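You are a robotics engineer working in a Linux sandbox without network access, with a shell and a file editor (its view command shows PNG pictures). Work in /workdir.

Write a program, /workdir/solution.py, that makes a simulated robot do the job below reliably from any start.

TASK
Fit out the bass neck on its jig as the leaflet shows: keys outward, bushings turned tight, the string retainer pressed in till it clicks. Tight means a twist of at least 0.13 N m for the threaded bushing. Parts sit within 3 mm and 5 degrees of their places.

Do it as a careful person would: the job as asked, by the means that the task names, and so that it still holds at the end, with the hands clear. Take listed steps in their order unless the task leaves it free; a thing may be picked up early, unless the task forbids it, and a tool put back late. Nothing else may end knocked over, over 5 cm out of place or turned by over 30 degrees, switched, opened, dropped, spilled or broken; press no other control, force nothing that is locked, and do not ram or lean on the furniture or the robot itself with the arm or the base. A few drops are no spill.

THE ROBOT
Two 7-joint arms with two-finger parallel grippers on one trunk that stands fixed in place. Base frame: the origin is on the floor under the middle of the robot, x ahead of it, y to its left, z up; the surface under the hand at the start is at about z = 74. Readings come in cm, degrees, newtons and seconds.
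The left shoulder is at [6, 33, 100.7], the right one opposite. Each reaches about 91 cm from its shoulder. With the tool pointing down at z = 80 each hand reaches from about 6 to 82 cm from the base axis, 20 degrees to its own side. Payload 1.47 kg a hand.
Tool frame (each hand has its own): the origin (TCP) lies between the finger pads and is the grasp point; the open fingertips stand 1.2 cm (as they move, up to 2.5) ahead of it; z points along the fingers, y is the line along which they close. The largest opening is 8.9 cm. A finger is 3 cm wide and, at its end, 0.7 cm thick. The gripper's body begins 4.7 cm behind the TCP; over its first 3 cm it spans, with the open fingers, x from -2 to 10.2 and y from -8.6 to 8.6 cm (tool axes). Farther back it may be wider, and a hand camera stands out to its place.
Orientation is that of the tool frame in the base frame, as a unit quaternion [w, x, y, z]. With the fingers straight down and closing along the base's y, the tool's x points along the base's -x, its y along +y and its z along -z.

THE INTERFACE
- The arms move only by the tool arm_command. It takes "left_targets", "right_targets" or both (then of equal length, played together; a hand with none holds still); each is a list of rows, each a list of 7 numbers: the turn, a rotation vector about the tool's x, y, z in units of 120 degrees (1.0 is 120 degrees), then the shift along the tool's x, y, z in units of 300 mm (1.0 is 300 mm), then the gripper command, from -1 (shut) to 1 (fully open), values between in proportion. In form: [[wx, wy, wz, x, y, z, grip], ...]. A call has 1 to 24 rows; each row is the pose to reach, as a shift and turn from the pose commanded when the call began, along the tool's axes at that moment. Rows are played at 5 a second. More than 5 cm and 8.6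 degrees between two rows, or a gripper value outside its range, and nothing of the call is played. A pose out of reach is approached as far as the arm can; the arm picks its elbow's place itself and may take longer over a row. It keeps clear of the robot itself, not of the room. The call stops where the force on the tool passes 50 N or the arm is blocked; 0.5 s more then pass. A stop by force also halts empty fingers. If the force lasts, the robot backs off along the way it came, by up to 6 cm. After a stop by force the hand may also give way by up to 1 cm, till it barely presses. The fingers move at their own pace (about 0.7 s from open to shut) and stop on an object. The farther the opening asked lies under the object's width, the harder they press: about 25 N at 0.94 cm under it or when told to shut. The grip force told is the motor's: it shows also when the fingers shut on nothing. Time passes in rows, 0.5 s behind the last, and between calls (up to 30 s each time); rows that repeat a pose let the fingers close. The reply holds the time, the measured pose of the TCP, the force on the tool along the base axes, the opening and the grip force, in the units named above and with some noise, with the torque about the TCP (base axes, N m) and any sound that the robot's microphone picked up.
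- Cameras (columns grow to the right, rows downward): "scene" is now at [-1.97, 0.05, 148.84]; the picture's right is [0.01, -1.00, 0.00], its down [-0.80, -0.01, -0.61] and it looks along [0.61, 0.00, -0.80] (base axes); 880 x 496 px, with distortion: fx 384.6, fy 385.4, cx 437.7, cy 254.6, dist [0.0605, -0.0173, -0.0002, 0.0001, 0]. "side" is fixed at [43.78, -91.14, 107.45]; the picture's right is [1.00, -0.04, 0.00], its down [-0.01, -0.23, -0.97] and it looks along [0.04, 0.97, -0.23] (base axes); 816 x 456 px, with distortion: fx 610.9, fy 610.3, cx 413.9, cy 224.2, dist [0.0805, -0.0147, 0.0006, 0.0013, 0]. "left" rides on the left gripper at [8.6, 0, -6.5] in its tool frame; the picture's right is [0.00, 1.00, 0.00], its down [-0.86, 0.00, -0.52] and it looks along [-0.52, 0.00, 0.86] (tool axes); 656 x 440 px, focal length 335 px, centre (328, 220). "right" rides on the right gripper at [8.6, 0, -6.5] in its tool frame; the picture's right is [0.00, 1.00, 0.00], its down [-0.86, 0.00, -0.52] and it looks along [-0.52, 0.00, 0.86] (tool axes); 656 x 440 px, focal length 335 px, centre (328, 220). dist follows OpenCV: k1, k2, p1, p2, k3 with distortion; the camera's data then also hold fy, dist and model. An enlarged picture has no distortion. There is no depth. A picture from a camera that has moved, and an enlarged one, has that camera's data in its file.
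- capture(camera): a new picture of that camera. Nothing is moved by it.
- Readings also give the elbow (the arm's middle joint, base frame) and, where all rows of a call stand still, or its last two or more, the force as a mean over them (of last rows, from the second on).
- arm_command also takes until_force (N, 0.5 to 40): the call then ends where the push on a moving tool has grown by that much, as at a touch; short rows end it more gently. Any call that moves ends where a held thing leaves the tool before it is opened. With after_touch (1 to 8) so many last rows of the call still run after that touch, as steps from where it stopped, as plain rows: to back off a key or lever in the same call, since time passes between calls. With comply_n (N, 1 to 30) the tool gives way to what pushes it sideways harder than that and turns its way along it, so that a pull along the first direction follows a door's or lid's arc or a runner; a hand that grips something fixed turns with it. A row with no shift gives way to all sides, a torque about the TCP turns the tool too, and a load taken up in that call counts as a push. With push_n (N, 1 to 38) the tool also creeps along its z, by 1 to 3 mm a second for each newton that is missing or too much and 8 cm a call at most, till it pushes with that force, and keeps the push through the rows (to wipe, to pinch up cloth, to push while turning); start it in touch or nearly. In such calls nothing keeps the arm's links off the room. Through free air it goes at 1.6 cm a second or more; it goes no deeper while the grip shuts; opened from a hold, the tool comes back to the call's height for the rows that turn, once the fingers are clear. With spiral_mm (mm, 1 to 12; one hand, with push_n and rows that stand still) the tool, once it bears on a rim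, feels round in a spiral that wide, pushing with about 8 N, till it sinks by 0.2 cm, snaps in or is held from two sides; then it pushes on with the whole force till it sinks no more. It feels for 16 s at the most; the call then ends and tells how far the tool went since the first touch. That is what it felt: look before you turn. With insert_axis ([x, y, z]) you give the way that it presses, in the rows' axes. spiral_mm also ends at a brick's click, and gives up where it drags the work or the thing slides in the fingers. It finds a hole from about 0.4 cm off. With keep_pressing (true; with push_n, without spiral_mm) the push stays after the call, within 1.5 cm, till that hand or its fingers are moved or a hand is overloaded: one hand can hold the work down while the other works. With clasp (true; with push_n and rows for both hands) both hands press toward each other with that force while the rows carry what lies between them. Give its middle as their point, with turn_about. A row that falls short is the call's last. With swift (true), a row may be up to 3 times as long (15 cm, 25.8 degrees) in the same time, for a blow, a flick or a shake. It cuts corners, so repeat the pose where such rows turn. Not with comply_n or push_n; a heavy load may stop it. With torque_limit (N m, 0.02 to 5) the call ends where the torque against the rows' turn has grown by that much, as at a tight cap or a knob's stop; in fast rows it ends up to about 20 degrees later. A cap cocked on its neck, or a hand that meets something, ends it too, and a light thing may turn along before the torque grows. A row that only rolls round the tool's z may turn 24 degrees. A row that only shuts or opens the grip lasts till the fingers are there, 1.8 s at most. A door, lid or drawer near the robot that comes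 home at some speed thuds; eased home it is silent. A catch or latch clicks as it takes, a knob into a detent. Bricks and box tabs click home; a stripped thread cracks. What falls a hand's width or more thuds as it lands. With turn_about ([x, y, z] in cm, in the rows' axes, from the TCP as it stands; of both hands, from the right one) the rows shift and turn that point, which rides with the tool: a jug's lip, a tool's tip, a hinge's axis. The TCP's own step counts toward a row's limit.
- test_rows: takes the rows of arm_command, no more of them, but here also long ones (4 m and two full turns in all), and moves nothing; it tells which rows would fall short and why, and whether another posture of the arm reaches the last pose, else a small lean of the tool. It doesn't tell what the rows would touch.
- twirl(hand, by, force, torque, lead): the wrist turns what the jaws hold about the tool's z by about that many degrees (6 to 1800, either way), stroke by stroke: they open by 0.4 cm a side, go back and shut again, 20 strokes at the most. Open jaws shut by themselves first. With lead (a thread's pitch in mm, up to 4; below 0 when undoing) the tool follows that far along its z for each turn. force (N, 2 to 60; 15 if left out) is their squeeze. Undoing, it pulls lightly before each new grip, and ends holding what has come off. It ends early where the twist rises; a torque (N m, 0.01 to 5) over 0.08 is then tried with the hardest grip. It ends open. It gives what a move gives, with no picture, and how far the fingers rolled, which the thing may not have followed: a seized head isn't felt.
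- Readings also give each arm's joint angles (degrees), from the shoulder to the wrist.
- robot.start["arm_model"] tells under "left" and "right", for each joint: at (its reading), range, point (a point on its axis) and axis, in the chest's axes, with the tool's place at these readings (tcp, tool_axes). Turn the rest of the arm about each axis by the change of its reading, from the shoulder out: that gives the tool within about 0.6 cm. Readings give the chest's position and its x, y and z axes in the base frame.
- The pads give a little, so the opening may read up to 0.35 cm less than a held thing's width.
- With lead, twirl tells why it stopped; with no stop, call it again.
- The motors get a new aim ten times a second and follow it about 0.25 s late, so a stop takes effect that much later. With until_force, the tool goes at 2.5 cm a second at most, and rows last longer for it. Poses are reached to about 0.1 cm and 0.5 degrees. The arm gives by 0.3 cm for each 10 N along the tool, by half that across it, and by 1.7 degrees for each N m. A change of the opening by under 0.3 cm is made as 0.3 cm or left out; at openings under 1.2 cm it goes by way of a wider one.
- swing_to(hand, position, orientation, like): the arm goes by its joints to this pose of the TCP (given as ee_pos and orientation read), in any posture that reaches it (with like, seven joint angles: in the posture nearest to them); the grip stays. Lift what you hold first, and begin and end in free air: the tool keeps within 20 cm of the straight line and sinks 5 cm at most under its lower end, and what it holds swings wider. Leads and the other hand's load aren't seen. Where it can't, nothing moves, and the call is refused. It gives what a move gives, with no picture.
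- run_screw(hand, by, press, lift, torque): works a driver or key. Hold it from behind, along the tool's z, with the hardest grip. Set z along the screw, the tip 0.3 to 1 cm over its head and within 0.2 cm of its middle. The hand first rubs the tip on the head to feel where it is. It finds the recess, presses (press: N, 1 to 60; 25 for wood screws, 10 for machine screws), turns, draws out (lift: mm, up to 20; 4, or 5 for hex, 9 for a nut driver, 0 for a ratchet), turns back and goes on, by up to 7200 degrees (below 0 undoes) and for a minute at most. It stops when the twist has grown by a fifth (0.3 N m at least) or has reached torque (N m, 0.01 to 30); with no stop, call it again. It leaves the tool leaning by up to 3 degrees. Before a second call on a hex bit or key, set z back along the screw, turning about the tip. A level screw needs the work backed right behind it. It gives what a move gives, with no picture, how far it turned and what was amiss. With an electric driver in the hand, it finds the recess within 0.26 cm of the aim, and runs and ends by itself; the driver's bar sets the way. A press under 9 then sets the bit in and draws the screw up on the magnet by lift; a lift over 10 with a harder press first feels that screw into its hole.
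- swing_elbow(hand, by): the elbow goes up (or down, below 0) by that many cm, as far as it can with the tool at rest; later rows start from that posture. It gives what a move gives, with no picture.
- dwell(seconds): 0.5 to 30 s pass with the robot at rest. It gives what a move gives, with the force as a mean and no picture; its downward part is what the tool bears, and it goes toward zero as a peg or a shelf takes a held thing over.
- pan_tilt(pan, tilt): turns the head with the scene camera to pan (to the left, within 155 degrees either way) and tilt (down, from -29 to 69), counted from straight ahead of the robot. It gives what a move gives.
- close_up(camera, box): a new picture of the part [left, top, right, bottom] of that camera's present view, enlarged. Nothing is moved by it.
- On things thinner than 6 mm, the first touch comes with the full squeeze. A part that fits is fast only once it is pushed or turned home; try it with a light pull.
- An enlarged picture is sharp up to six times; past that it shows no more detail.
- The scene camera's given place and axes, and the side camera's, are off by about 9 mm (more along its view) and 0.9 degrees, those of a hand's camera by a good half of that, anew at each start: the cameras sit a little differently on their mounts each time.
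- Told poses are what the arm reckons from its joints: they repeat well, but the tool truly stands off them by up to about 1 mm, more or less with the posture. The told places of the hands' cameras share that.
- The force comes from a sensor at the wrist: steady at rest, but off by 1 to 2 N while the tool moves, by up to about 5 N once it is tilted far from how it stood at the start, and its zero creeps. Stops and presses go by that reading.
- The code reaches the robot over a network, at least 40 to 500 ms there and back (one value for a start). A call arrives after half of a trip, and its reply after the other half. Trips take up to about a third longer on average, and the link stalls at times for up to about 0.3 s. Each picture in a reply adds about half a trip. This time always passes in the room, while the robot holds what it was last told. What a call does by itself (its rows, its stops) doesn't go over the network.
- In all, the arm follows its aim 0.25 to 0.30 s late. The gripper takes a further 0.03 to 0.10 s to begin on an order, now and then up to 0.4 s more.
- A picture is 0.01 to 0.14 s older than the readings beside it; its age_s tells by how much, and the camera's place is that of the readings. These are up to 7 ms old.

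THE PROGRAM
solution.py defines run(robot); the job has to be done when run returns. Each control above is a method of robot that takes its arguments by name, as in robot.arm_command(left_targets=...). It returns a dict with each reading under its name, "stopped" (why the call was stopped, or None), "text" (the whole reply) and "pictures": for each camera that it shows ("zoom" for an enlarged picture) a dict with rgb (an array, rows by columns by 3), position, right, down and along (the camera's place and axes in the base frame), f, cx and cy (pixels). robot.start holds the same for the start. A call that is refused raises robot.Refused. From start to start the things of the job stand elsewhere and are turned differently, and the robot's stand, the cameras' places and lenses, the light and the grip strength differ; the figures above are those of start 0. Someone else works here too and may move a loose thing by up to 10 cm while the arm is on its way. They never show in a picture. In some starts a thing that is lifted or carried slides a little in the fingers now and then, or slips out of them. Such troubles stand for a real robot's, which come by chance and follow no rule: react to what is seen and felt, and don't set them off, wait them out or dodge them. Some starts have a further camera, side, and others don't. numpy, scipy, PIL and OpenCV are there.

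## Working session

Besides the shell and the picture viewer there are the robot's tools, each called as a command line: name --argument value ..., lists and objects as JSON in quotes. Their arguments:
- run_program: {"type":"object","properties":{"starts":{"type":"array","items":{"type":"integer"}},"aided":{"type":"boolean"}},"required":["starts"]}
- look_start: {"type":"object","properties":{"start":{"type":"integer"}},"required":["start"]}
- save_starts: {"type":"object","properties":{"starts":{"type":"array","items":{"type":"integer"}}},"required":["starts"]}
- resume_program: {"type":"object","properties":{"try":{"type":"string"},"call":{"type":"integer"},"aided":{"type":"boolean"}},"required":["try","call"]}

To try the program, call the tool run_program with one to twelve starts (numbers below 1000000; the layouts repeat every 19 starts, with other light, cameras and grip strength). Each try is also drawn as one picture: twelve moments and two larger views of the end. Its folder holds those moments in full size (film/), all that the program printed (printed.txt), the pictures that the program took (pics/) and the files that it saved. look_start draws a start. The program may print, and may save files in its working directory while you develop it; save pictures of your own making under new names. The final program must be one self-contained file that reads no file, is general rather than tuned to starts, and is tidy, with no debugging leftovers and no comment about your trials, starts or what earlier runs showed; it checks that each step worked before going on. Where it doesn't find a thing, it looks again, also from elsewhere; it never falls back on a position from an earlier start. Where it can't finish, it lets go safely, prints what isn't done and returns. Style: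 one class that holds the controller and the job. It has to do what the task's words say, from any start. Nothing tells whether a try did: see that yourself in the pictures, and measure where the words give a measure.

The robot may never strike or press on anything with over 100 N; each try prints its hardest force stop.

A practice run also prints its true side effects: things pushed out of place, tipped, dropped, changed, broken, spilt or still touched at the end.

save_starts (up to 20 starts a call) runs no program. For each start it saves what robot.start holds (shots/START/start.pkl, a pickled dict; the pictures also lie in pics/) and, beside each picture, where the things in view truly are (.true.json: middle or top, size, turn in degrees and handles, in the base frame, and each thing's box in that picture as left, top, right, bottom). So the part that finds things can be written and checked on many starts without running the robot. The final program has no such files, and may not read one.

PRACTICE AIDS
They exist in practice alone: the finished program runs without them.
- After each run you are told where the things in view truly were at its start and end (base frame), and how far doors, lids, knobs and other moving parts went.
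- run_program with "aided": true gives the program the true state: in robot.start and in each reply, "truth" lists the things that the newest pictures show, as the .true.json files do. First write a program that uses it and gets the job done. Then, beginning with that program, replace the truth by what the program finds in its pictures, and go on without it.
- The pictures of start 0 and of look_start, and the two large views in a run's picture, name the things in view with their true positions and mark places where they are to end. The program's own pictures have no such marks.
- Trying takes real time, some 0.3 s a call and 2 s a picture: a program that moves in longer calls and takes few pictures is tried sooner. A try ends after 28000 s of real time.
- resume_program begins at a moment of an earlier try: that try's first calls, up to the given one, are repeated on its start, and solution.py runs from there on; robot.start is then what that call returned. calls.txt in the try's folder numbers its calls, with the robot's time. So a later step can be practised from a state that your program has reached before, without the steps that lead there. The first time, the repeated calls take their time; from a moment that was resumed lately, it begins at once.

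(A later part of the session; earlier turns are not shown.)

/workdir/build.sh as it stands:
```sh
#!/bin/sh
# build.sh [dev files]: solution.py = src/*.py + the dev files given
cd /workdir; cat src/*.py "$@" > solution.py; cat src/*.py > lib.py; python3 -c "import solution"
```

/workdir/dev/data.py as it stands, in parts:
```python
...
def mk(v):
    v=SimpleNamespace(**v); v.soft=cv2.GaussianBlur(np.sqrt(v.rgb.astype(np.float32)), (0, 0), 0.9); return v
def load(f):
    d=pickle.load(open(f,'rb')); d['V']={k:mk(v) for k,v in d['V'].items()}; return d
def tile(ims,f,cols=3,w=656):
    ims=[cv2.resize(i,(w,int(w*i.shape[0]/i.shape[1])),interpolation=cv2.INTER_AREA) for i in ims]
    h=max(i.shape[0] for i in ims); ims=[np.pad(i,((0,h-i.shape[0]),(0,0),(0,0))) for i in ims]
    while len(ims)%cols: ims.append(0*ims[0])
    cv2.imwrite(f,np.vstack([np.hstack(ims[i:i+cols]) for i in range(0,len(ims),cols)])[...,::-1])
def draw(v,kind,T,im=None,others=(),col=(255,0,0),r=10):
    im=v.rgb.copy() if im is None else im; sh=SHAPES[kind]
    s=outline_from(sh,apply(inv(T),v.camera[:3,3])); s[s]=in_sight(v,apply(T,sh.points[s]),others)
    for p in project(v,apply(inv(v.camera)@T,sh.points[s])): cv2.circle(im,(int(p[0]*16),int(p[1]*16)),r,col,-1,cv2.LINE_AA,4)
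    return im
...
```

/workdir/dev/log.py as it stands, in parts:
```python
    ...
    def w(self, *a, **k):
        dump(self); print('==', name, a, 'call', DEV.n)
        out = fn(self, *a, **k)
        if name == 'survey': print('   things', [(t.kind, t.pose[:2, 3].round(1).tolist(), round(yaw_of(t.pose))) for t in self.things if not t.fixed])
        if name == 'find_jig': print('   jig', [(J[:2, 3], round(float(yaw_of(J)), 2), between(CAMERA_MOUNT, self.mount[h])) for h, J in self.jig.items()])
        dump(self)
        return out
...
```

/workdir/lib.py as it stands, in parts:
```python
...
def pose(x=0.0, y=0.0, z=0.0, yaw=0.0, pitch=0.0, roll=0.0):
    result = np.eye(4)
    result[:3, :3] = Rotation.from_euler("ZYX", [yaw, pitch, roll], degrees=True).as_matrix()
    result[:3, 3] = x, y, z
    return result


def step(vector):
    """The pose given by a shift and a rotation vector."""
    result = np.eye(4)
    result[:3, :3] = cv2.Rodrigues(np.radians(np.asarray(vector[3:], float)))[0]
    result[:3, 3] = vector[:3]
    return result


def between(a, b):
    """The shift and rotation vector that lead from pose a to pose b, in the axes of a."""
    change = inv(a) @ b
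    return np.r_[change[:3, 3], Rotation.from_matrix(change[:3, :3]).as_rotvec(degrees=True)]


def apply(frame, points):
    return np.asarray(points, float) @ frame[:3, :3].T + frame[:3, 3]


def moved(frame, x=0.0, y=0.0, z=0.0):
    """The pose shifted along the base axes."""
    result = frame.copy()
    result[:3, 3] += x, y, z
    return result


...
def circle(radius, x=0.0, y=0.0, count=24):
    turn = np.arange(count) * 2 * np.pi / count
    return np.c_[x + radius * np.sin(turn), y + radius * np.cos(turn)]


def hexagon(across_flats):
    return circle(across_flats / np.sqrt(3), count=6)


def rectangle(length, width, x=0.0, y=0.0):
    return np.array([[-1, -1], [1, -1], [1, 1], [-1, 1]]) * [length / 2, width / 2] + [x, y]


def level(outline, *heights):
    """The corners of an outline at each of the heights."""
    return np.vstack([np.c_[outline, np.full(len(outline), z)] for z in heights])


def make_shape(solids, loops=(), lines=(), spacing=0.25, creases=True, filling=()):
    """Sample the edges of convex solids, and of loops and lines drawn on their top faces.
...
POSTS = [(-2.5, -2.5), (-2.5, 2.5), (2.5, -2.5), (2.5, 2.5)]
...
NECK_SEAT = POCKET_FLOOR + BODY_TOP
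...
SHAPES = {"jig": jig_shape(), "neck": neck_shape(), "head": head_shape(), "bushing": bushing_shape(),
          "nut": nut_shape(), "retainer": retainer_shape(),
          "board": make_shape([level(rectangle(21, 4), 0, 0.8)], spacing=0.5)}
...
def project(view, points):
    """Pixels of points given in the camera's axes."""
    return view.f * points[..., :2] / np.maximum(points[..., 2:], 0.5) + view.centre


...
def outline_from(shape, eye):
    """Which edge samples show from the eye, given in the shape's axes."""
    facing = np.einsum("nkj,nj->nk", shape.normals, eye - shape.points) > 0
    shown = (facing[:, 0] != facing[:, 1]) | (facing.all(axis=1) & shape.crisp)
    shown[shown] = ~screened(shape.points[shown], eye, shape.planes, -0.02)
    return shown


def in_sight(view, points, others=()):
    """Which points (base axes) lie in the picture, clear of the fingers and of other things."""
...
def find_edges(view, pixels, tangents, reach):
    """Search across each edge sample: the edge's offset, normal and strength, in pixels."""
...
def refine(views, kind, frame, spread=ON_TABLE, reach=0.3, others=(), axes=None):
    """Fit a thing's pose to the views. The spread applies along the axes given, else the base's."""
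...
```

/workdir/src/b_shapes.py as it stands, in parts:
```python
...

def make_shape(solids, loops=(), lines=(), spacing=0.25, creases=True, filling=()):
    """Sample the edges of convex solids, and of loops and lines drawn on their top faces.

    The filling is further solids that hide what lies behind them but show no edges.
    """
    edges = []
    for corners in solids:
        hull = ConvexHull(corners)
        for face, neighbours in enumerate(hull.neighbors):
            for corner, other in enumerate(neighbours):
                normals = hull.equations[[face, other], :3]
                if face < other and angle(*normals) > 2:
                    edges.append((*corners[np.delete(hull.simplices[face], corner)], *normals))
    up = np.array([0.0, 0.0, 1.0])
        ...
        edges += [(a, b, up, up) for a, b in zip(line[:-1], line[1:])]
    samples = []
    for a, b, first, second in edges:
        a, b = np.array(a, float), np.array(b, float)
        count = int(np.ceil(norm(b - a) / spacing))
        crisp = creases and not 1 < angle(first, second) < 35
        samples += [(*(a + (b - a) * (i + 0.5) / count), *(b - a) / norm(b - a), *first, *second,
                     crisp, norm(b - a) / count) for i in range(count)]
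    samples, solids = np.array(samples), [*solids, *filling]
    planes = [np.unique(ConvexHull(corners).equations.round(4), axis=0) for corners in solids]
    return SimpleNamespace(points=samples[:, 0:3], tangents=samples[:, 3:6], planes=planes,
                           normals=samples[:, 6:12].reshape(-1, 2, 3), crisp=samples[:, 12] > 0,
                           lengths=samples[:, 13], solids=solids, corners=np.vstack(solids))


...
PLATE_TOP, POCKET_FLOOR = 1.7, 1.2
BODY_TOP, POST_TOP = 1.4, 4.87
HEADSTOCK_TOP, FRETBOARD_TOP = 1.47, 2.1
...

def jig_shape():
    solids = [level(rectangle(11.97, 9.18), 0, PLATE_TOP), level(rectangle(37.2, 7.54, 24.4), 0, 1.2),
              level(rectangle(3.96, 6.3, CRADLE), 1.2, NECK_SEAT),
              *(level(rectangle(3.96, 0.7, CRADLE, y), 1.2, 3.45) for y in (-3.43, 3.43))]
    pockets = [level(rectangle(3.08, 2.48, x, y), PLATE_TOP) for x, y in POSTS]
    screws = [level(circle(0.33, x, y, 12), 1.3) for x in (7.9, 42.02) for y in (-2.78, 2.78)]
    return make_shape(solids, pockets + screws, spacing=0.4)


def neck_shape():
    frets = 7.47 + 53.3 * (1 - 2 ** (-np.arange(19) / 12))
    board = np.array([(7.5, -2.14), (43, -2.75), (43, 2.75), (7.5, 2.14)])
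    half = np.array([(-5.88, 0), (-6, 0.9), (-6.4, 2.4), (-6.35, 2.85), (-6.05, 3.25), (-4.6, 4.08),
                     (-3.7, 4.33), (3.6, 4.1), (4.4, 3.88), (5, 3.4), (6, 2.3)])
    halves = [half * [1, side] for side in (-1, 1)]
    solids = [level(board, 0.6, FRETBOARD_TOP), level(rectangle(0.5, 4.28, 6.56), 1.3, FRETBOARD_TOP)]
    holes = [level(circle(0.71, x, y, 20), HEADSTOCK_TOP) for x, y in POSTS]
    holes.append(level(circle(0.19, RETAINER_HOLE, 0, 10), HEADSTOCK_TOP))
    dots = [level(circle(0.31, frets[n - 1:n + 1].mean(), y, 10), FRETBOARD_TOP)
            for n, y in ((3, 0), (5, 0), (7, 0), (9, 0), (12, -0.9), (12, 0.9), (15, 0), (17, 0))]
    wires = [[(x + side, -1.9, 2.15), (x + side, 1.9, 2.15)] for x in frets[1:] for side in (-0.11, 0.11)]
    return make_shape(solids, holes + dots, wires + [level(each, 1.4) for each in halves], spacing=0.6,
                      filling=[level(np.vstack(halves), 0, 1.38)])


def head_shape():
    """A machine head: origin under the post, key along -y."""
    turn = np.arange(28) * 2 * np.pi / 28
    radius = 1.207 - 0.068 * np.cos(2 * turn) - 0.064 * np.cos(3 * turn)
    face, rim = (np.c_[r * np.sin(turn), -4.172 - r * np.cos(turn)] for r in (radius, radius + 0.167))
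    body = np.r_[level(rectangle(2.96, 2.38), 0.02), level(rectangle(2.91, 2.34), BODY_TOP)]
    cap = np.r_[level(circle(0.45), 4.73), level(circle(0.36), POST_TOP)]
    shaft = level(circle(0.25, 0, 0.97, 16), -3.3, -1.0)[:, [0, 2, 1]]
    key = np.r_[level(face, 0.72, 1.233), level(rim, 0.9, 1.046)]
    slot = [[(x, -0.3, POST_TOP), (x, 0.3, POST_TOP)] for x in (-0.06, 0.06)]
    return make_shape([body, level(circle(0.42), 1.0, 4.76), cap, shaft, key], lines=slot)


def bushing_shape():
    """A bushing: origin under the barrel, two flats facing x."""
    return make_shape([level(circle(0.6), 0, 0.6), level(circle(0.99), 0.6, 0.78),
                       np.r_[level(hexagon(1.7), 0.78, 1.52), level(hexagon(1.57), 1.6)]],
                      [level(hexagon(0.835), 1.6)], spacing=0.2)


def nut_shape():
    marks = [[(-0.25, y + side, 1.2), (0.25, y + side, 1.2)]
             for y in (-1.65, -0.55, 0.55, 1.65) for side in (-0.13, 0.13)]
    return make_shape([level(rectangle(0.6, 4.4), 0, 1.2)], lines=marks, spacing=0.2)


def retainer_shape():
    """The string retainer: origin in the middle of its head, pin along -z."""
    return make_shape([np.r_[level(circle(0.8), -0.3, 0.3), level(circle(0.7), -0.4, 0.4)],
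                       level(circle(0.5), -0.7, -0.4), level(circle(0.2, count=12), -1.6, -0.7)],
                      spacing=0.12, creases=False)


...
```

View /tmp/a.png

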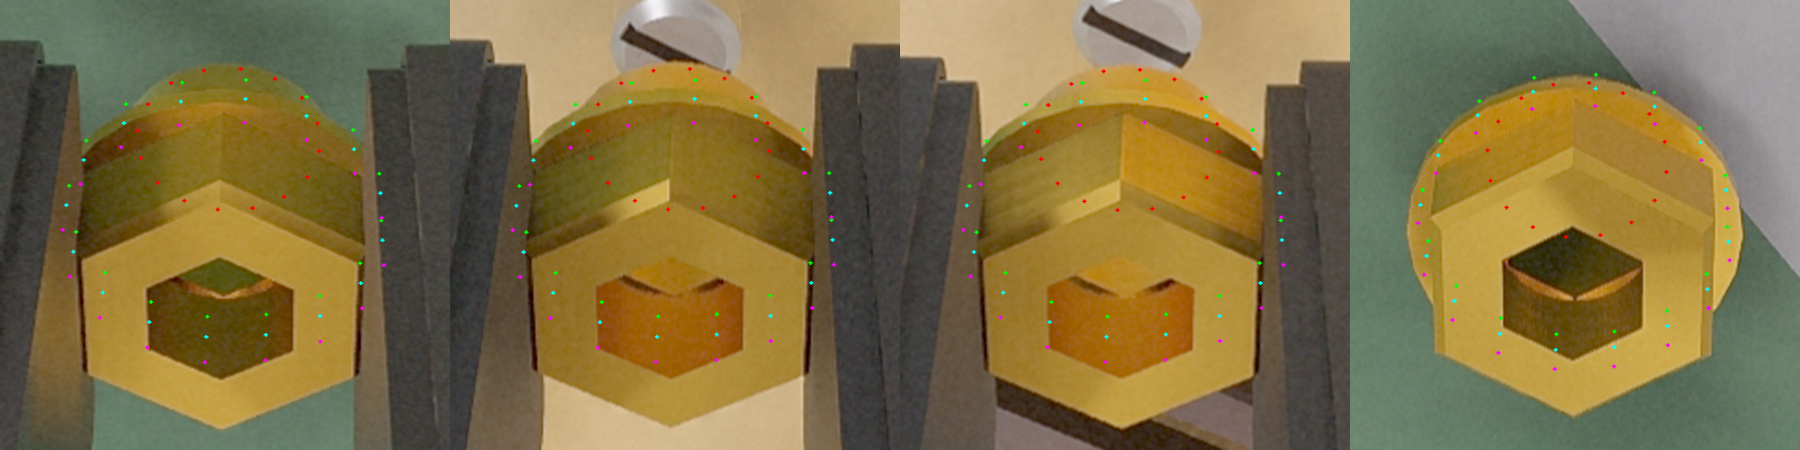

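```bash
cd /workdir/dev; cat > dimfit.py <<'EOF'
from data import *
def F(r,name):
    R=glob.glob('/workdir/runs/%03d_start*'%r)[0] if isinstance(r,int) else '/workdir/runs/'+r; d=pickle.load(open(glob.glob(R+'/'+name+'*.pkl')[0],'rb'))
    return mk(pickle.load(open(R+'/v%03d.pkl'%d['views'][-1],'rb'))),d['T']
def dimfit(build,P,S,rads=(5,4,3,3,2,2,2),prior=15,dof=(0,1,5),others=None):
    """build(P)->shape with a fixed sample count; S list of (view,T)"""
    keys=list(P); P0=dict(P); P=dict(P); Ts=[T for v,T in S]
    for rad in rads:
        sh=build(P); d=[(build({**P,k:P[k]+1e-3})) for k in keys]
        # match samples by nearest neighbour
        dP=[]
        for e in d:
            i=KDTree(np.c_[e.points,e.normals.sum(1)*.1]).query(np.c_[sh.points,sh.normals.sum(1)*.1])[1]; x=(e.points[i]-sh.points)/1e-3; x[norm(x,axis=1)>3]=0; dP.append(x)
        A=[];b=[];w=[]
        for j,((v,_),T) in enumerate(zip(S,Ts)):
            s=outline_from(sh,apply(inv(T),v.camera[:3,3])); s[s]=in_sight(v,apply(T,sh.points[s]))
            C=inv(v.camera); px=lambda X,T=T:project(v,apply(C@T,X)); p=px(sh.points[s]); tg=px(sh.points[s]+.01*sh.tangents[s])-p; tg/=norm(tg,axis=1,keepdims=True)
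            o,n,st=find_edges(v,p,tg,rad); J=np.zeros((len(p),len(keys)+len(dof)*len(S)))
            for i,x in enumerate(dP): J[:,i]=((px(sh.points[s]+1e-3*x[s])-p)*n).sum(1)/1e-3
            for i,a in enumerate(dof):
                M=moved(np.eye(4),*T[:3,3]); J[:,len(keys)+len(dof)*j+i]=((px(sh.points[s],M@step(1e-3*np.eye(6)[a])@inv(M)@T)-p)*n).sum(1)/1e-3
            A.append(J);b.append(o);w.append(st)
        A=np.vstack(A);b=np.concatenate(b);w=np.concatenate(w); dx=np.zeros(A.shape[1]); L=np.r_[[prior]*len(keys),[.1]*(len(dof)*len(S))]; e=np.r_[[P[k]-P0[k] for k in keys],np.zeros(len(dof)*len(S))]
        for i in range(6):
            ww=w/(1+((b-A@dx)/max(.7,rad/3))**2); dx=np.linalg.solve(A.T@(A*ww[:,None])+np.diag(L**2),A.T@(ww*b)-L**2*e)
        for k,x in zip(keys,dx): P[k]+=x
        for j in range(len(S)):
            u=np.zeros(6); u[list(dof)]=dx[len(keys)+len(dof)*j:][:len(dof)]; M=moved(np.eye(4),*Ts[j][:3,3]); Ts[j]=M@step(u)@inv(M)@Ts[j]
    print({k:round(float(x),3) for k,x in P.items()},'med',np.median(abs(b-A@dx)[w>.5]).round(2),'inl',((abs(b-A@dx)<1.4)*w).sum()/len(w))
    return P,Ts
if __name__=='__main__':
    S=[F(10,'f160_bushing_0'),F(10,'f163_bushing_0'),F(12,'f165_bushing_0'),F(9,'f146_bushing_1'),F(9,'f143_bushing_1'),F(12,'f159_bushing_1'),F(12,'f138_bushing_1'),F(10,'f153_bushing_1')]
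    def build(P): return make_shape([level(circle(P['rb']),0,P['z1']),level(circle(P['rf']),P['z1'],P['z2']),np.r_[level(hexagon(P['af']),P['z2'],P['z3']),level(hexagon(P['af2']),1.6)]],[level(hexagon(P['bore']),1.6)],spacing=.2)
    P,Ts=dimfit(build,dict(rb=.63,rf=1.05,z1=.8,z2=.9,af=1.7,z3=1.5,af2=1.57,bore=.84),S)
    SHAPES['bushing']=build(P)
    for (v,_),T in zip(S,Ts):
        a=refine([v],'bushing',T,(.1,.1,0,0,0,2),.15); b=refine([v],'bushing',T,(.4,.4,.4,0,0,2),.3); print(a[1].round(2),b[1].round(2),(b[0]-a[0])[:3,3])
EOF
python3 dimfit.py
```

```text
{'rb': 0.652, 'rf': 1.064, 'z1': 0.781, 'z2': 0.911, 'af': 1.716, 'z3': 1.495, 'af2': 1.58, 'bore': 0.851} med 0.14 inl 0.9366237
0.99 0.99 [-0.02 -0.02  0.03]
0.95 0.95 [-0.01  0.01  0.02]
0.96 0.96 [-0.    0.01  0.01]
0.97 0.97 [-0. -0.  0.]
0.97 0.97 [ 0.02  0.02 -0.05]
0.95 0.95 [ 0.    0.   -0.01]
0.96 0.96 [ 0.    0.01 -0.01]
0.97 0.97 [ 0.01  0.01 -0.03]
```

```bash
cd /workdir/dev; ls ../runs/008_start0/f*head* | xargs -n1 basename | tr '\n' ' '; cat > t16.py <<'EOF'
from dimfit import *
def show(items,f='/tmp/a.png',cols=3,w=600):
    ims=[]
    for v,kind,T in items:
        im=(255*(v.rgb/255.)**.6).astype(np.uint8); ims.append(draw(v,kind,T,im,r=14))
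    tile(ims,f,cols,w)
if __name__=='__main__':
    H=[F(8,n) for n in ('f109_head_0','f104_head_1','f045_head_1')]
    Nk=[F(8,'f124_neck_0'),F(8,'f118_neck_1'),F(12,'f220_nut_0')]
    show([(v,'head',T) for v,T in H]+[(v,k,T) for (v,T),k in zip(Nk,('neck','neck','nut'))])
EOF
python3 t16.py
```

```text
f039_head_0.pkl f039_head_1.pkl f042_head_0.pkl f042_head_1.pkl f047_head_0.pkl f047_head_1.pkl f050_head_0.pkl f050_head_1.pkl f053_head_0.pkl f053_head_1.pkl f056_head_0.pkl f056_head_1.pkl f059_head_0.pkl f059_head_1.pkl f062_head_0.pkl f062_head_1.pkl f069_head_0.pkl f069_head_1.pkl f072_head_0.pkl f072_head_1.pkl f077_head_0.pkl f077_head_1.pkl f084_head_0.pkl f084_head_1.pkl f087_head_0.pkl f087_head_1.pkl f093_head_0.pkl f093_head_1.pkl f100_head_0.pkl f100_head_1.pkl f103_head_0.pkl f103_head_1.pkl f109_head_0.pkl f109_head_1.pkl Traceback (most recent call last):
  File "/workdir/dev/t16.py", line 8, in <module>
    H=[F(8,n) for n in ('f109_head_0','f104_head_1','f045_head_1')]
       ~^^^^^
  File "/workdir/dev/dimfit.py", line 3, in F
    R=glob.glob('/workdir/runs/%03d_start*'%r)[0] if isinstance(r,int) else '/workdir/runs/'+r; d=pickle.load(open(glob.glob(R+'/'+name+'*.pkl')[0],'rb'))
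                                                                                                                   ~~~~~~~~~~~~~~~~~~~~~~~~~~~~~^^^
IndexError: list index out of range
```

```bash
cd /workdir/dev; sed -i "s/'f104_head_1','f045_head_1'/'f103_head_1','f047_head_0'/" t16.py; python3 t16.py
```

```text
(no output)
```

View /tmp/a.png

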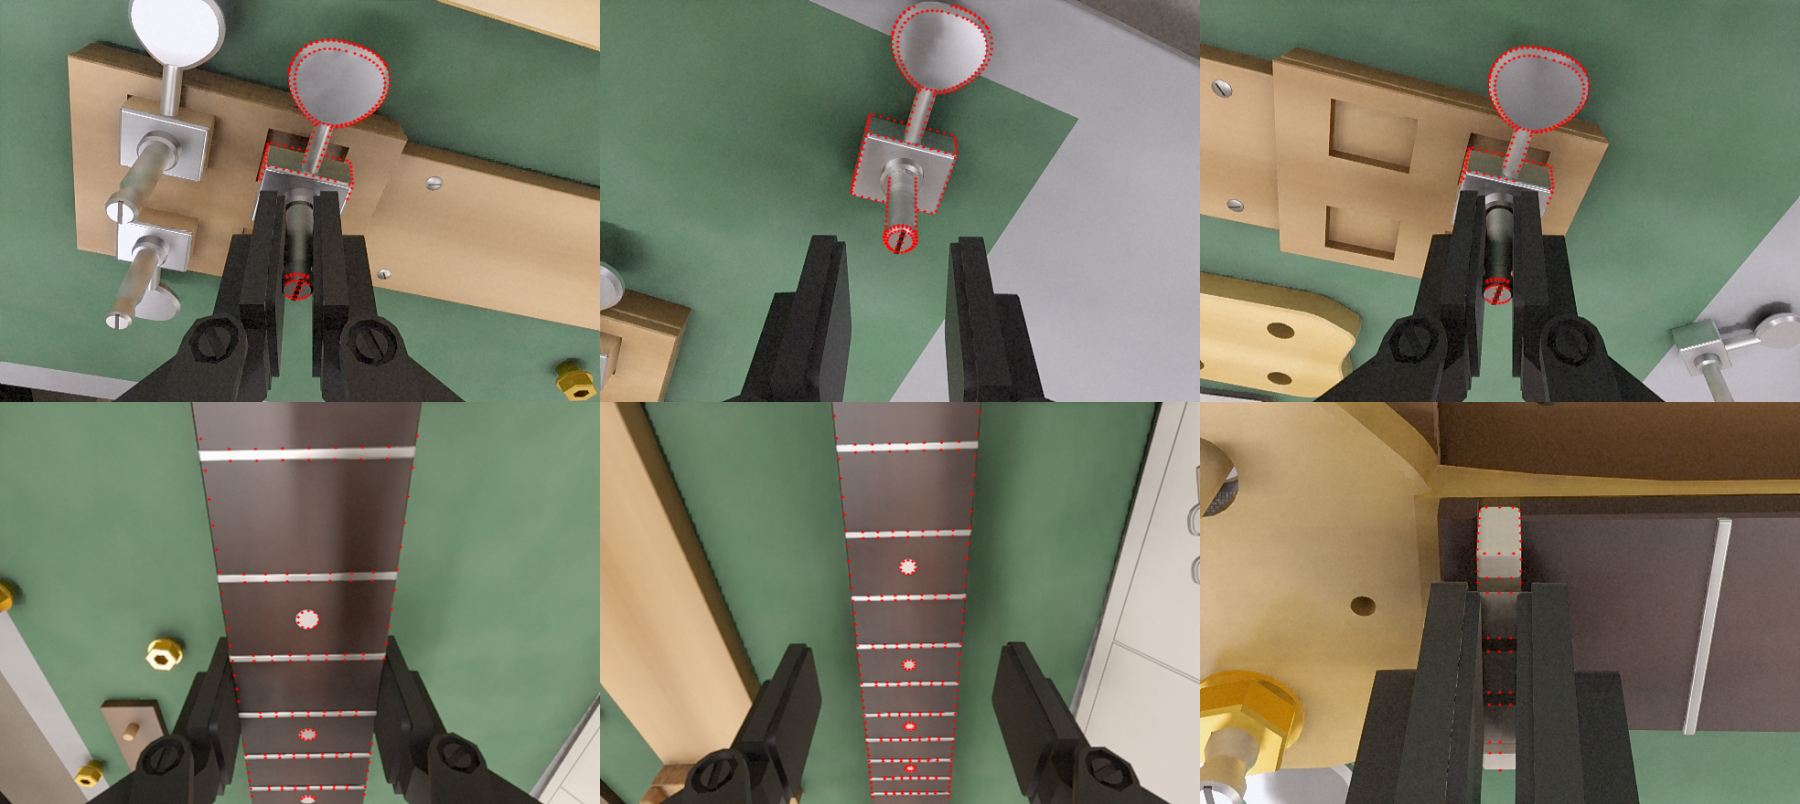

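```bash
cd /workdir/dev; cat > t17.py <<'EOF'
from t16 import *
def V(r,n): return mk(pickle.load(open(glob.glob('/workdir/runs/%03d_start*/v%03d.pkl'%(r,n))[0],'rb')))
H=[F(8,n) for n in ('f109_head_0','f103_head_1','f047_head_0','f077_head_0','f093_head_0','f087_head_1','f072_head_1','f042_head_1','f100_head_0','f084_head_0','f069_head_0')]
def head(P):
    turn = np.arange(28) * 2 * np.pi / 28
    radius = P['r0'] - P['r2'] * np.cos(2 * turn) - P['r3'] * np.cos(3 * turn)
    face, rim = (np.c_[r * np.sin(turn), -P['kc'] - r * np.cos(turn)] for r in (radius, radius + P['c']))
    body = np.r_[level(rectangle(P['a'], P['b']), P['b0']), level(rectangle(P['a']-.05, P['b']-.04), P['bz'])]
    cap = np.r_[level(circle(P['cr']), P['cz']), level(circle(P['tr']), P['tz'])]
    shaft = level(circle(P['sr'], 0, P['sz'], 16), -3.3, -1.0)[:, [0, 2, 1]]
    key = np.r_[level(face, 0.72, P['kz']), level(rim, P['kz1'], P['kz2'])]
    slot = [[(x, -0.3, P['tz']), (x, 0.3, P['tz'])] for x in (-P['sl'], P['sl'])]
    return make_shape([body, level(circle(P['pr']), 1.0, 4.76), level(circle(P['kr']),1.0,P['kh']), cap, shaft, key], lines=slot)
P,Ts=dimfit(head,dict(r0=1.207,r2=.068,r3=.064,kc=4.172,c=.167,a=2.96,b=2.38,b0=.02,bz=1.4,cr=.45,cz=4.73,tr=.36,tz=4.87,sr=.25,sz=.97,kz=1.233,kz1=.9,kz2=1.046,sl=.06,pr=.42,kr=.62,kh=1.8),H,rads=(3,3,2,2,2))
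SHAPES['head']=head(P)
for (v,_),T in zip(H,Ts):
    a=refine([v],'head',T,(.1,.1,0,0,0,2),.15); b=refine([v],'head',T,(.4,.4,.4,0,0,2),.3); print(a[1].round(2),b[1].round(2),(b[0]-a[0])[:3,3])
s=pickle.load(open('/workdir/runs/008_start0/state133.pkl','rb'))
N=s['jig']['left']@pose(z=NECK_SEAT)
def neck(P):
    frets = P['f0'] + P['fs'] * (1 - 2 ** (-np.arange(19) / 12))
    board = np.array([(P['x2'], -P['w0']), (43, -P['w1']), (43, P['w1']), (P['x2'], P['w0'])])
    half = np.array([(-5.88, 0), (-6, 0.9), (-6.4, 2.4), (-6.35, 2.85), (-6.05, 3.25), (-4.6, 4.08), (-3.7, 4.33), (3.6, 4.1), (4.4, 3.88), (5, 3.4), (6, 2.3)])*[P['sx'],P['sy']]
    halves = [half * [1, side] for side in (-1, 1)]
    solids = [level(board, P['z0'], P['ft']), level(rectangle(P['x1']-P['x0'], 2*P['w0'], (P['x1']+P['x0'])/2), P['z0'], P['ft'])]
    holes = [level(circle(P['hr'], x, y, 20), P['ht']) for x, y in POSTS]
    holes.append(level(circle(P['sr'], P['rh'], 0, 10), P['ht']))
    dots = [level(circle(P['dr'], frets[n - 1:n + 1].mean(), y, 10), P['ft']) for n, y in ((3, 0), (5, 0), (7, 0), (9, 0), (12, -0.9), (12, 0.9), (15, 0), (17, 0))]
    wires = [[(x + side, -1.9, P['ft']+.05), (x + side, 1.9, P['ft']+.05)] for x in frets[1:] for side in (-P['fw'], P['fw'])]
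    return make_shape(solids, holes + dots, wires + [level(each, P['ht']-.07) for each in halves], spacing=0.4, filling=[level(np.vstack(halves), 0, P['ht']-.09)])
Nk=[F(8,'f124_neck_0'),F(8,'f118_neck_1'),(V(9,136),N),(V(9,138),N),(V(9,141),N),(V(12,165),N),(V(12,220),N),(V(10,163),N),(V(10,170),N)]
P,Ts=dimfit(neck,dict(f0=7.47,fs=53.3,x2=7.5,w0=2.16,w1=2.75,sx=1,sy=1,z0=1.5,ft=2.1,x0=6.31,x1=6.81,hr=.71,ht=1.43,sr=.21,rh=4.9,dr=.31,fw=.11),Nk,rads=(7,6,5,4,3,3,2,2,2))
SHAPES['neck']=neck(P)
for (v,T0),T in zip(Nk,Ts):
    a=refine([v],'neck',T,(.1,.1,0,0,0,.3),.15); b=refine([v],'neck',T,(.4,.4,.4,0,0,.3),.3); print(a[1].round(2),b[1].round(2),(b[0]-a[0])[:3,3],between(T0,T))
show([(Nk[i][0],'neck',Ts[i]) for i in (2,3,4,5,6,8)])
EOF
python3 t17.py
```

```text
{'r0': 1.207, 'r2': 0.065, 'r3': 0.064, 'kc': 4.189, 'c': 0.167, 'a': 2.978, 'b': 2.387, 'b0': 0.167, 'bz': 1.372, 'cr': 0.453, 'cz': 4.758, 'tr': 0.358, 'tz': 4.88, 'sr': 0.298, 'sz': 0.975, 'kz': 1.226, 'kz1': 1.015, 'kz2': 1.032, 'sl': 0.06, 'pr': 0.451, 'kr': 0.673, 'kh': 1.804} med 0.27 inl 0.8333726
0.86 0.86 [-0.01 -0.   -0.01]
0.86 0.87 [-0.01 -0.    0.02]
0.8 0.8 [-0.01 -0.    0.02]
0.87 0.87 [0.   0.   0.01]
0.82 0.82 [ 0.01  0.   -0.01]
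0.85 0.85 [-0.   -0.   -0.01]
0.78 0.79 [ 0.   -0.   -0.01]
0.85 0.85 [-0.  0. -0.]
0.85 0.85 [-0.   -0.01  0.01]
0.88 0.89 [ 0.01  0.01 -0.03]
0.79 0.8 [ 0.01  0.01 -0.02]
{'f0': 7.581, 'fs': 53.326, 'x2': 7.556, 'w0': 2.19, 'w1': 2.735, 'sx': 1.027, 'sy': 1.035, 'z0': 1.444, 'ft': 2.123, 'x0': 6.348, 'x1': 6.891, 'hr': 0.739, 'ht': 1.408, 'sr': 0.211, 'rh': 4.913, 'dr': 0.327, 'fw': 0.107} med 0.37 inl 0.81573933
0.94 0.96 [ 0.   -0.01 -0.01] [-0.13 -0.07 -0.   -0.   -0.    0.12]
0.98 0.98 [-0.01  0.01  0.01] [-0.13  0.02  0.    0.    0.   -0.04]
0.44 0.79 [ 0.01  0.09 -0.3 ] [ 0.01 -0.05  0.    0.    0.    0.19]
0.7 0.75 [-0.05 -0.05 -0.16] [ 0.01 -0.03  0.    0.    0.    0.21]
0.69 0.66 [-0.03 -0.06 -0.31] [ 0.01 -0.06  0.    0.    0.    0.3 ]
0.52 0.53 [-0.05  0.05  0.1 ] [ 0.   -0.01  0.    0.    0.    0.35]
0.86 0.85 [-0.01 -0.   -0.01] [-0.09 -0.01  0.    0.    0.   -0.05]
0.49 0.73 [-0.02  0.07  0.17] [-0.01 -0.03  0.    0.    0.    0.33]
0.79 0.82 [ 0.16  0.08 -0.24] [-0.05  0.09  0.    0.    0.    0.04]
```

View /tmp/a.png

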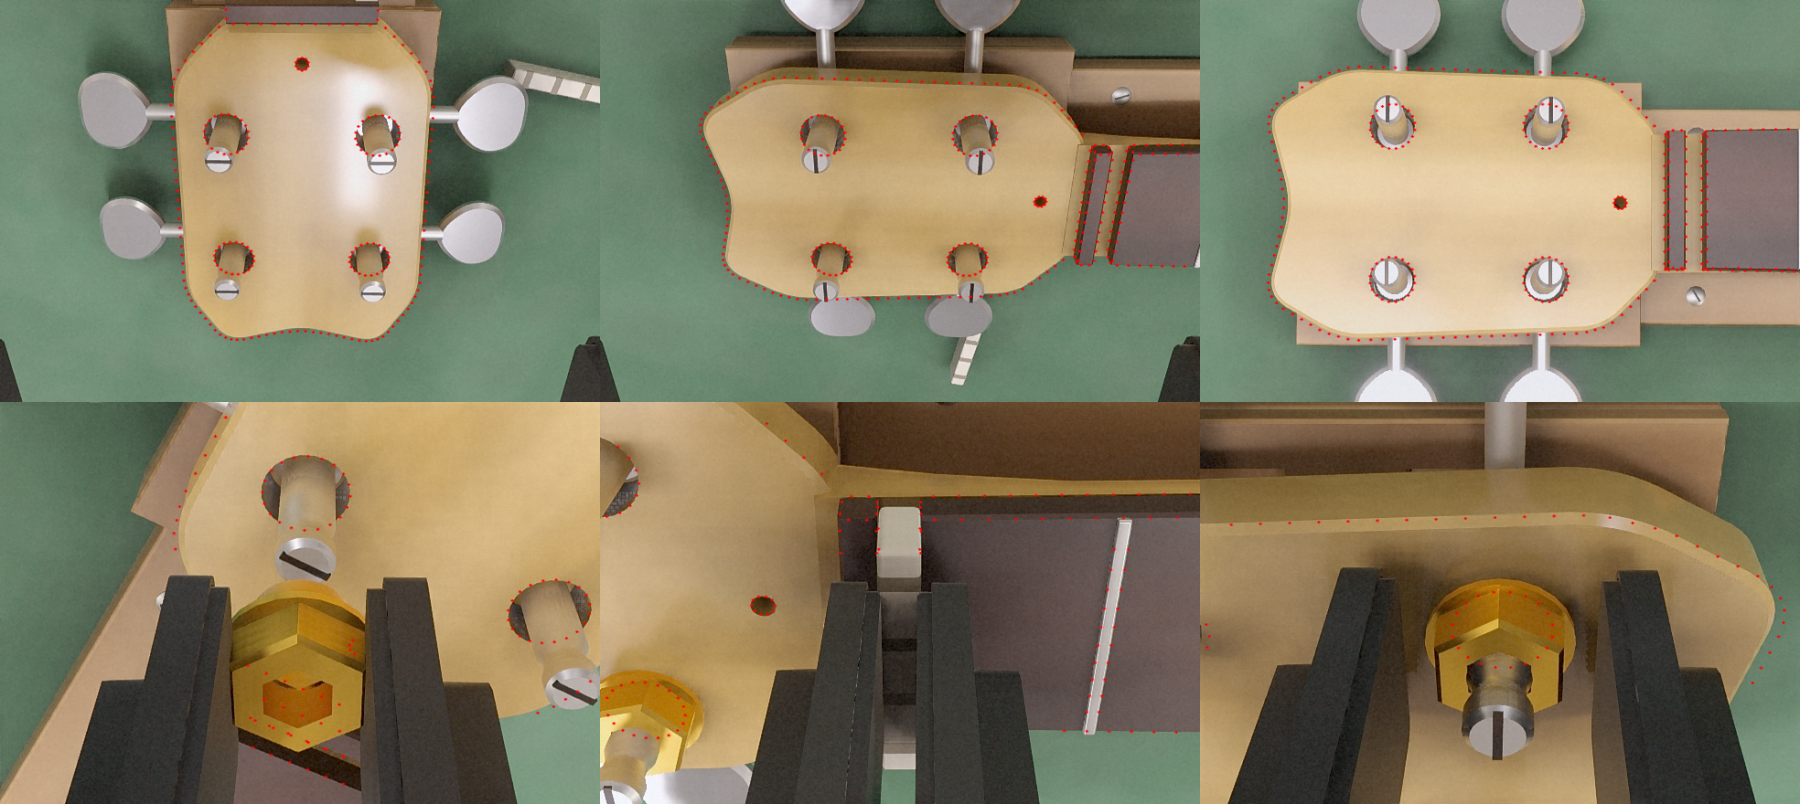

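```bash
cd /workdir/dev; python3 - <<'EOF'
s=open('t17.py').read()
a=s.index('H=[F(8'); b=s.index("s=pickle.load")
s=s[:a]+s[b:]
s=s.replace("*[P['sx'],P['sy']]\n","\n    half=half*[1+P['sx']/6,1+P['sy']/4]\n")
s=s.replace("wires + [level(each, P['ht']-.07) for each in halves], spacing=0.4, filling=[level(np.vstack(halves), 0, P['ht']-.09)])","wires + [level(each*[1-P['ix']/6,1-P['iy']/4], P['ht']) for each in halves], spacing=0.4)")
s=s.replace("    holes = [level(circle(P['hr']","    solids.append(level(np.vstack(halves),P['zb'],P['zc']))\n    holes = [level(circle(P['hr']")
s=s.replace("f0=7.47,fs=53.3,x2=7.5,w0=2.16,w1=2.75,sx=1,sy=1,z0=1.5,ft=2.1,x0=6.31,x1=6.81,hr=.71,ht=1.43","f0=7.56,fs=53.3,x2=7.56,w0=2.19,w1=2.74,sx=0,sy=0,ix=.1,iy=.1,zb=.08,zc=1.3,z0=1.45,ft=2.12,x0=6.35,x1=6.88,hr=.74,ht=1.41")
s=s.replace("Nk=[F(8,'f124_neck_0'),F(8,'f118_neck_1'),","Nk=[(v,T@pose(-.1)) for v,T in (F(8,'f124_neck_0'),F(8,'f118_neck_1'))]+[")
s=s.replace("(V(12,220),N)","(V(12,220),N@pose(-.09))").replace("rads=(7,6,5,4,3,3,2,2,2)","rads=(4,3,3,2,2,2,2)")
open('t18.py','w').write(s)
EOF
python3 t18.py
```

```text
{'f0': 7.587, 'fs': 53.324, 'x2': 7.563, 'w0': 2.191, 'w1': 2.736, 'sx': 0.002, 'sy': -0.018, 'ix': -0.011, 'iy': 0.002, 'zb': -0.073, 'zc': 1.42, 'z0': 1.454, 'ft': 2.119, 'x0': 6.357, 'x1': 6.901, 'hr': 0.742, 'ht': 1.418, 'sr': 0.212, 'rh': 4.919, 'dr': 0.327, 'fw': 0.105} med 0.37 inl 0.79385835
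0.96 0.98 [ 0.   -0.01 -0.01] [-0.04 -0.07 -0.   -0.   -0.    0.12]
0.98 0.98 [-0.    0.01  0.01] [-0.03  0.02  0.    0.    0.   -0.04]
0.66 0.77 [-0.04 -0.22  0.23] [ 0.   -0.03  0.    0.    0.    0.07]
0.83 0.83 [-0. -0. -0.] [ 0.   -0.02  0.    0.    0.    0.23]
0.84 0.86 [-0.01  0.    0.04] [-0.   -0.03  0.    0.    0.    0.13]
0.55 0.54 [-0.15  0.12  0.2 ] [ 0.01 -0.    0.    0.    0.    0.39]
0.67 0.68 [-0.01 -0.   -0.01] [-0.   -0.    0.    0.    0.   -0.08]
0.58 0.54 [-0.16  0.13  0.19] [-0.01  0.01  0.    0.    0.    0.47]
0.74 0.64 [ 0.1   0.1  -0.15] [-0.01  0.04  0.    0.    0.    0.59]
```

View /tmp/a.png

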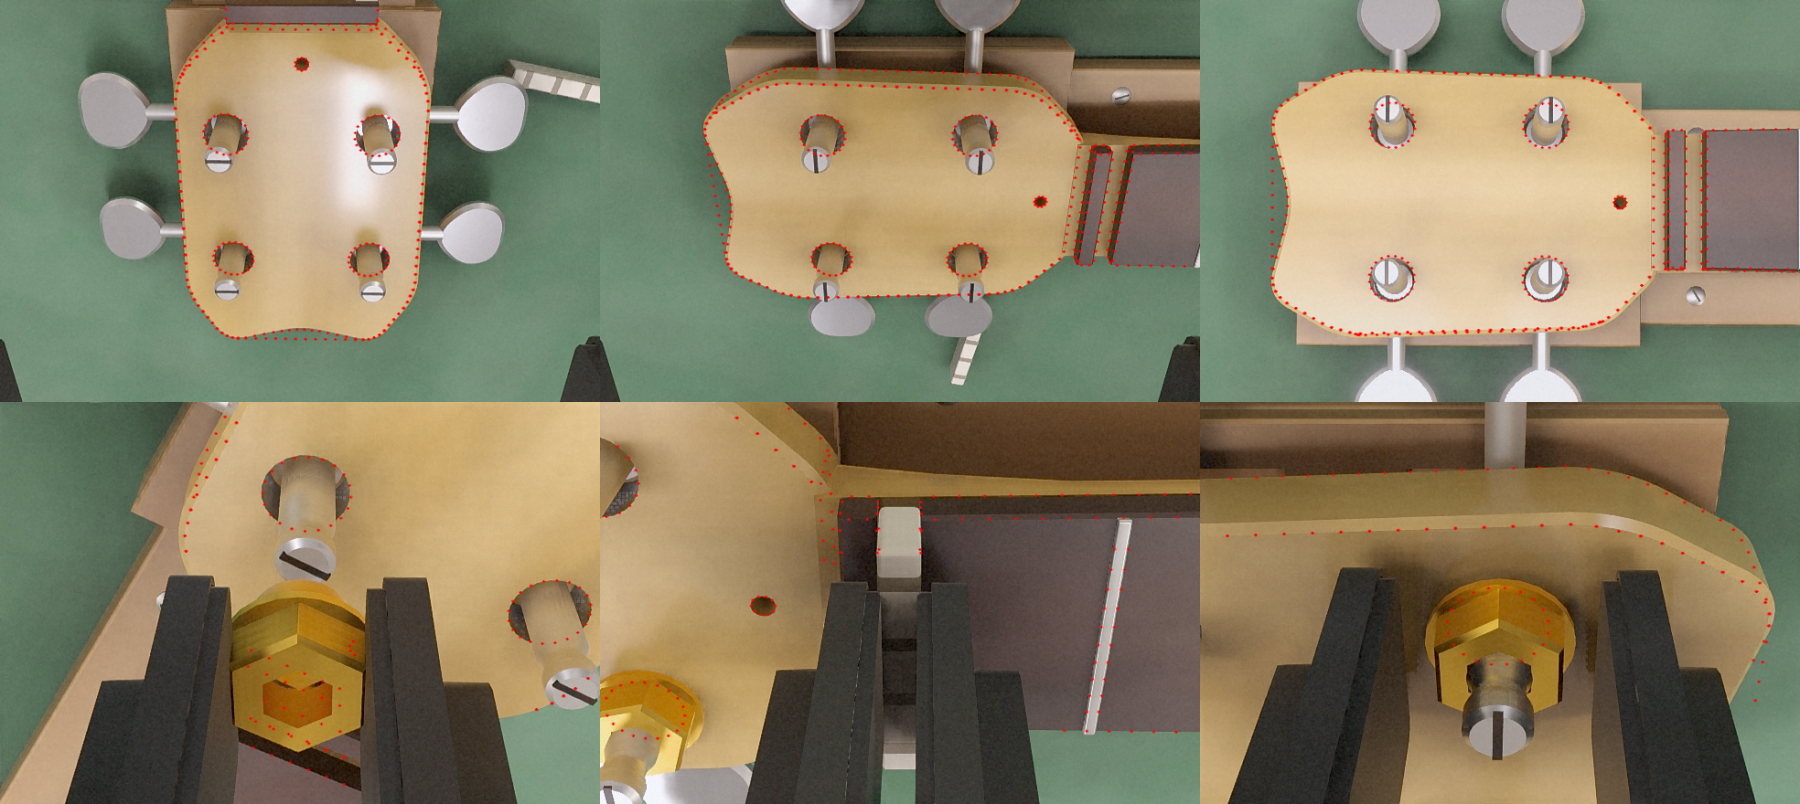

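```bash
cd /workdir
python3 - <<'EOF'
def sub(p,a,b):
    s=open(p).read(); assert a in s,(p,a); open(p,'w').write(s.replace(a,b))
def cut(p,a,b,new):
    s=open(p).read(); i=s.index(a); j=s.index(b,i) if b else len(s); open(p,'w').write(s[:i]+new+s[j:])
p='src/b_shapes.py'
cut(p,'def make_shape','    edges = []','''def make_shape(solids, loops=(), lines=(), spacing=0.25, creases=True):
    """Sample the edges of convex solids, and of loops and lines drawn on their top faces."""
''')
sub(p,'samples, solids = np.array(samples), [*solids, *filling]','samples = np.array(samples)')
cut(p,'BODY_TOP, POST_TOP','def jig_shape','''BODY_TOP, POST_TOP, BARREL = 1.4, 4.88, 0.79
HEADSTOCK_TOP, SLOT_FLOOR, FRETBOARD_TOP = 1.41, 1.48, 2.12
NECK_SEAT = POCKET_FLOOR + BODY_TOP
RETAINER_HOLE, NUT_SLOT, NECK_BALANCE, CRADLE = 4.91, 7.22, 18.0, 39.0


''')
cut(p,'def neck_shape','def nut_shape','''def neck_shape():
    frets = 7.58 + 53.32 * (1 - 2 ** (-np.arange(19) / 12))
    fretboard = np.array([(7.56, -2.19), (43, -2.74), (43, 2.74), (7.56, 2.19)])
    half = np.array([(-6.4, 2.4), (-6.35, 2.8), (-6.05, 3.22), (-4.6, 4.06), (-3.7, 4.31), (3.6, 4.08),
                     (4.4, 3.86), (5, 3.38), (6, 2.3)])
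    solids = [level(np.r_[half, half * [1, -1]], 0, 1.38), level(fretboard, 1.45, FRETBOARD_TOP),
              level(rectangle(0.54, 4.38, 6.62), 1.45, FRETBOARD_TOP)]
    holes = [level(circle(0.74, x, y, 20), HEADSTOCK_TOP) for x, y in POSTS]
    holes.append(level(circle(0.21, RETAINER_HOLE, 0, 10), HEADSTOCK_TOP))
    dots = [level(circle(0.325, frets[n - 1:n + 1].mean(), y, 10), FRETBOARD_TOP)
            for n, y in ((3, 0), (5, 0), (7, 0), (9, 0), (12, -0.9), (12, 0.9), (15, 0), (17, 0))]
    wires = [[(x + side, -1.9, 2.17), (x + side, 1.9, 2.17)] for x in frets[1:] for side in (-0.105, 0.105)]
    return make_shape(solids, holes + dots, wires, spacing=0.5)


def head_shape():
    """A machine head: origin under the post, key along -y."""
    turn = np.arange(28) * 2 * np.pi / 28
    radius = 1.207 - 0.065 * np.cos(2 * turn) - 0.064 * np.cos(3 * turn)
    face, rim = (np.c_[r * np.sin(turn), -4.189 - r * np.cos(turn)] for r in (radius, radius + 0.167))
    body = np.r_[level(rectangle(2.98, 2.39), 0.15), level(rectangle(2.93, 2.35), 1.37)]
    cap = np.r_[level(circle(0.453), 4.758), level(circle(0.358), POST_TOP)]
    shaft = level(circle(0.298, 0, 0.975, 16), -3.3, -1.0)[:, [0, 2, 1]]
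    key = np.r_[level(face, 0.72, 1.226), level(rim, 0.97, 1.032)]
    slot = [[(x, -0.3, POST_TOP), (x, 0.3, POST_TOP)] for x in (-0.06, 0.06)]
    return make_shape([body, level(circle(0.673), 1.0, 1.8), level(circle(0.45), 1.0, 4.76), cap, shaft, key],
                      lines=slot)


def bushing_shape():
    """A bushing: origin under the barrel, two flats facing x."""
    return make_shape([level(circle(0.652), 0, BARREL), level(circle(1.064), BARREL, 0.911),
                       np.r_[level(hexagon(1.716), 0.911, 1.495), level(hexagon(1.58), 1.6)]],
                      [level(hexagon(0.851), 1.6)], spacing=0.2)


''')
sub(p,'''np.r_[level(circle(0.8), -0.3, 0.3), level(circle(0.7), -0.4, 0.4)],
                       level(circle(0.5), -0.7, -0.4), level(circle(0.2, count=12), -1.6, -0.7)],''','''np.r_[level(circle(0.8), -0.35, 0.3), level(circle(0.7), -0.4, 0.4)],
                       level(circle(0.5), -0.7, -0.4),
                       np.r_[level(circle(0.2, count=12), -1.5, -0.7), level(circle(0.12, count=12), -1.6)]],''')
EOF
./build.sh; cd dev; cat > t19.py <<'EOF'
from t16 import *
def V(r,n): return mk(pickle.load(open(glob.glob('/workdir/runs/%03d_start*/v%03d.pkl'%(r,n))[0],'rb')))
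S=[]
for n,c in ((228,(50.4,-31.8)),(233,(50.4,-31.8)),(245,(41,1.5)),(248,(41,1.5))):
    v=V(12,n); t=time.time()
    fits=[refine([v],'retainer',pose(c[0]+dx,c[1]+dy,74.8,yaw,90),(1,1,0,0,0,20),.5) for yaw in range(0,360,30) for dx,dy in ((0,0),(.4,.4),(-.4,.4),(.4,-.4),(-.4,-.4))]
    fits.sort(key=lambda f:-f[1]); print([(f[0][:2,3],-f[0][:2,2],round(f[1],2)) for f in fits[:2]],time.time()-t); S.append((v,fits[0][0]))
def build(P): return make_shape([np.r_[level(circle(P['r']), P['z1'], P['z2']), level(circle(P['r0']), -0.4),level(circle(P['r3']), P['z3'])],level(circle(P['rc']), P['zc'], -0.4),np.r_[level(circle(P['rp'], count=12), P['zp'], -0.7), level(circle(P['rt'], count=12), -1.6)]],spacing=.12,creases=False)
P,Ts=dimfit(build,dict(r=.8,z1=-.35,z2=.3,r0=.72,r3=.68,z3=.4,rc=.5,zc=-.7,rp=.2,zp=-1.5,rt=.12),S,prior=25)
SHAPES['retainer']=build(P)
print([refine([v],'retainer',T)[1].round(2) for (v,_),T in zip(S,Ts)])
show([(v,'retainer',T) for (v,_),T in zip(S,Ts)],cols=4,w=450)
EOF
python3 t19.py
```

```text
[(array([ 50.14, -32.19]), array([ 0.99, -0.11]), np.float64(0.97)), (array([ 50.14, -32.2 ]), array([ 0.99, -0.11]), np.float64(0.96))] 0.5461251735687256
[(array([ 50.17, -32.17]), array([ 0.99, -0.1 ]), np.float64(0.91)), (array([ 50.17, -32.17]), array([ 0.99, -0.1 ]), np.float64(0.91))] 0.6120927333831787
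[(array([40.88,  1.17]), array([0.71, 0.71]), np.float64(0.56)), (array([40.88,  1.18]), array([0.8 , 0.61]), np.float64(0.56))] 0.6053779125213623
[(array([40.93,  1.24]), array([ 1. , -0.1]), np.float64(0.73)), (array([40.93,  1.24]), array([ 1. , -0.1]), np.float64(0.73))] 0.5403828620910645
{'r': 0.782, 'z1': -0.332, 'z2': 0.3, 'r0': 0.736, 'r3': 0.648, 'z3': 0.443, 'rc': 0.479, 'zc': -0.707, 'rp': 0.192, 'zp': -1.505, 'rt': 0.113} med 0.32 inl 0.7037191
[np.float64(0.9), np.float64(0.91), np.float64(0.56), np.float64(0.7)]
```

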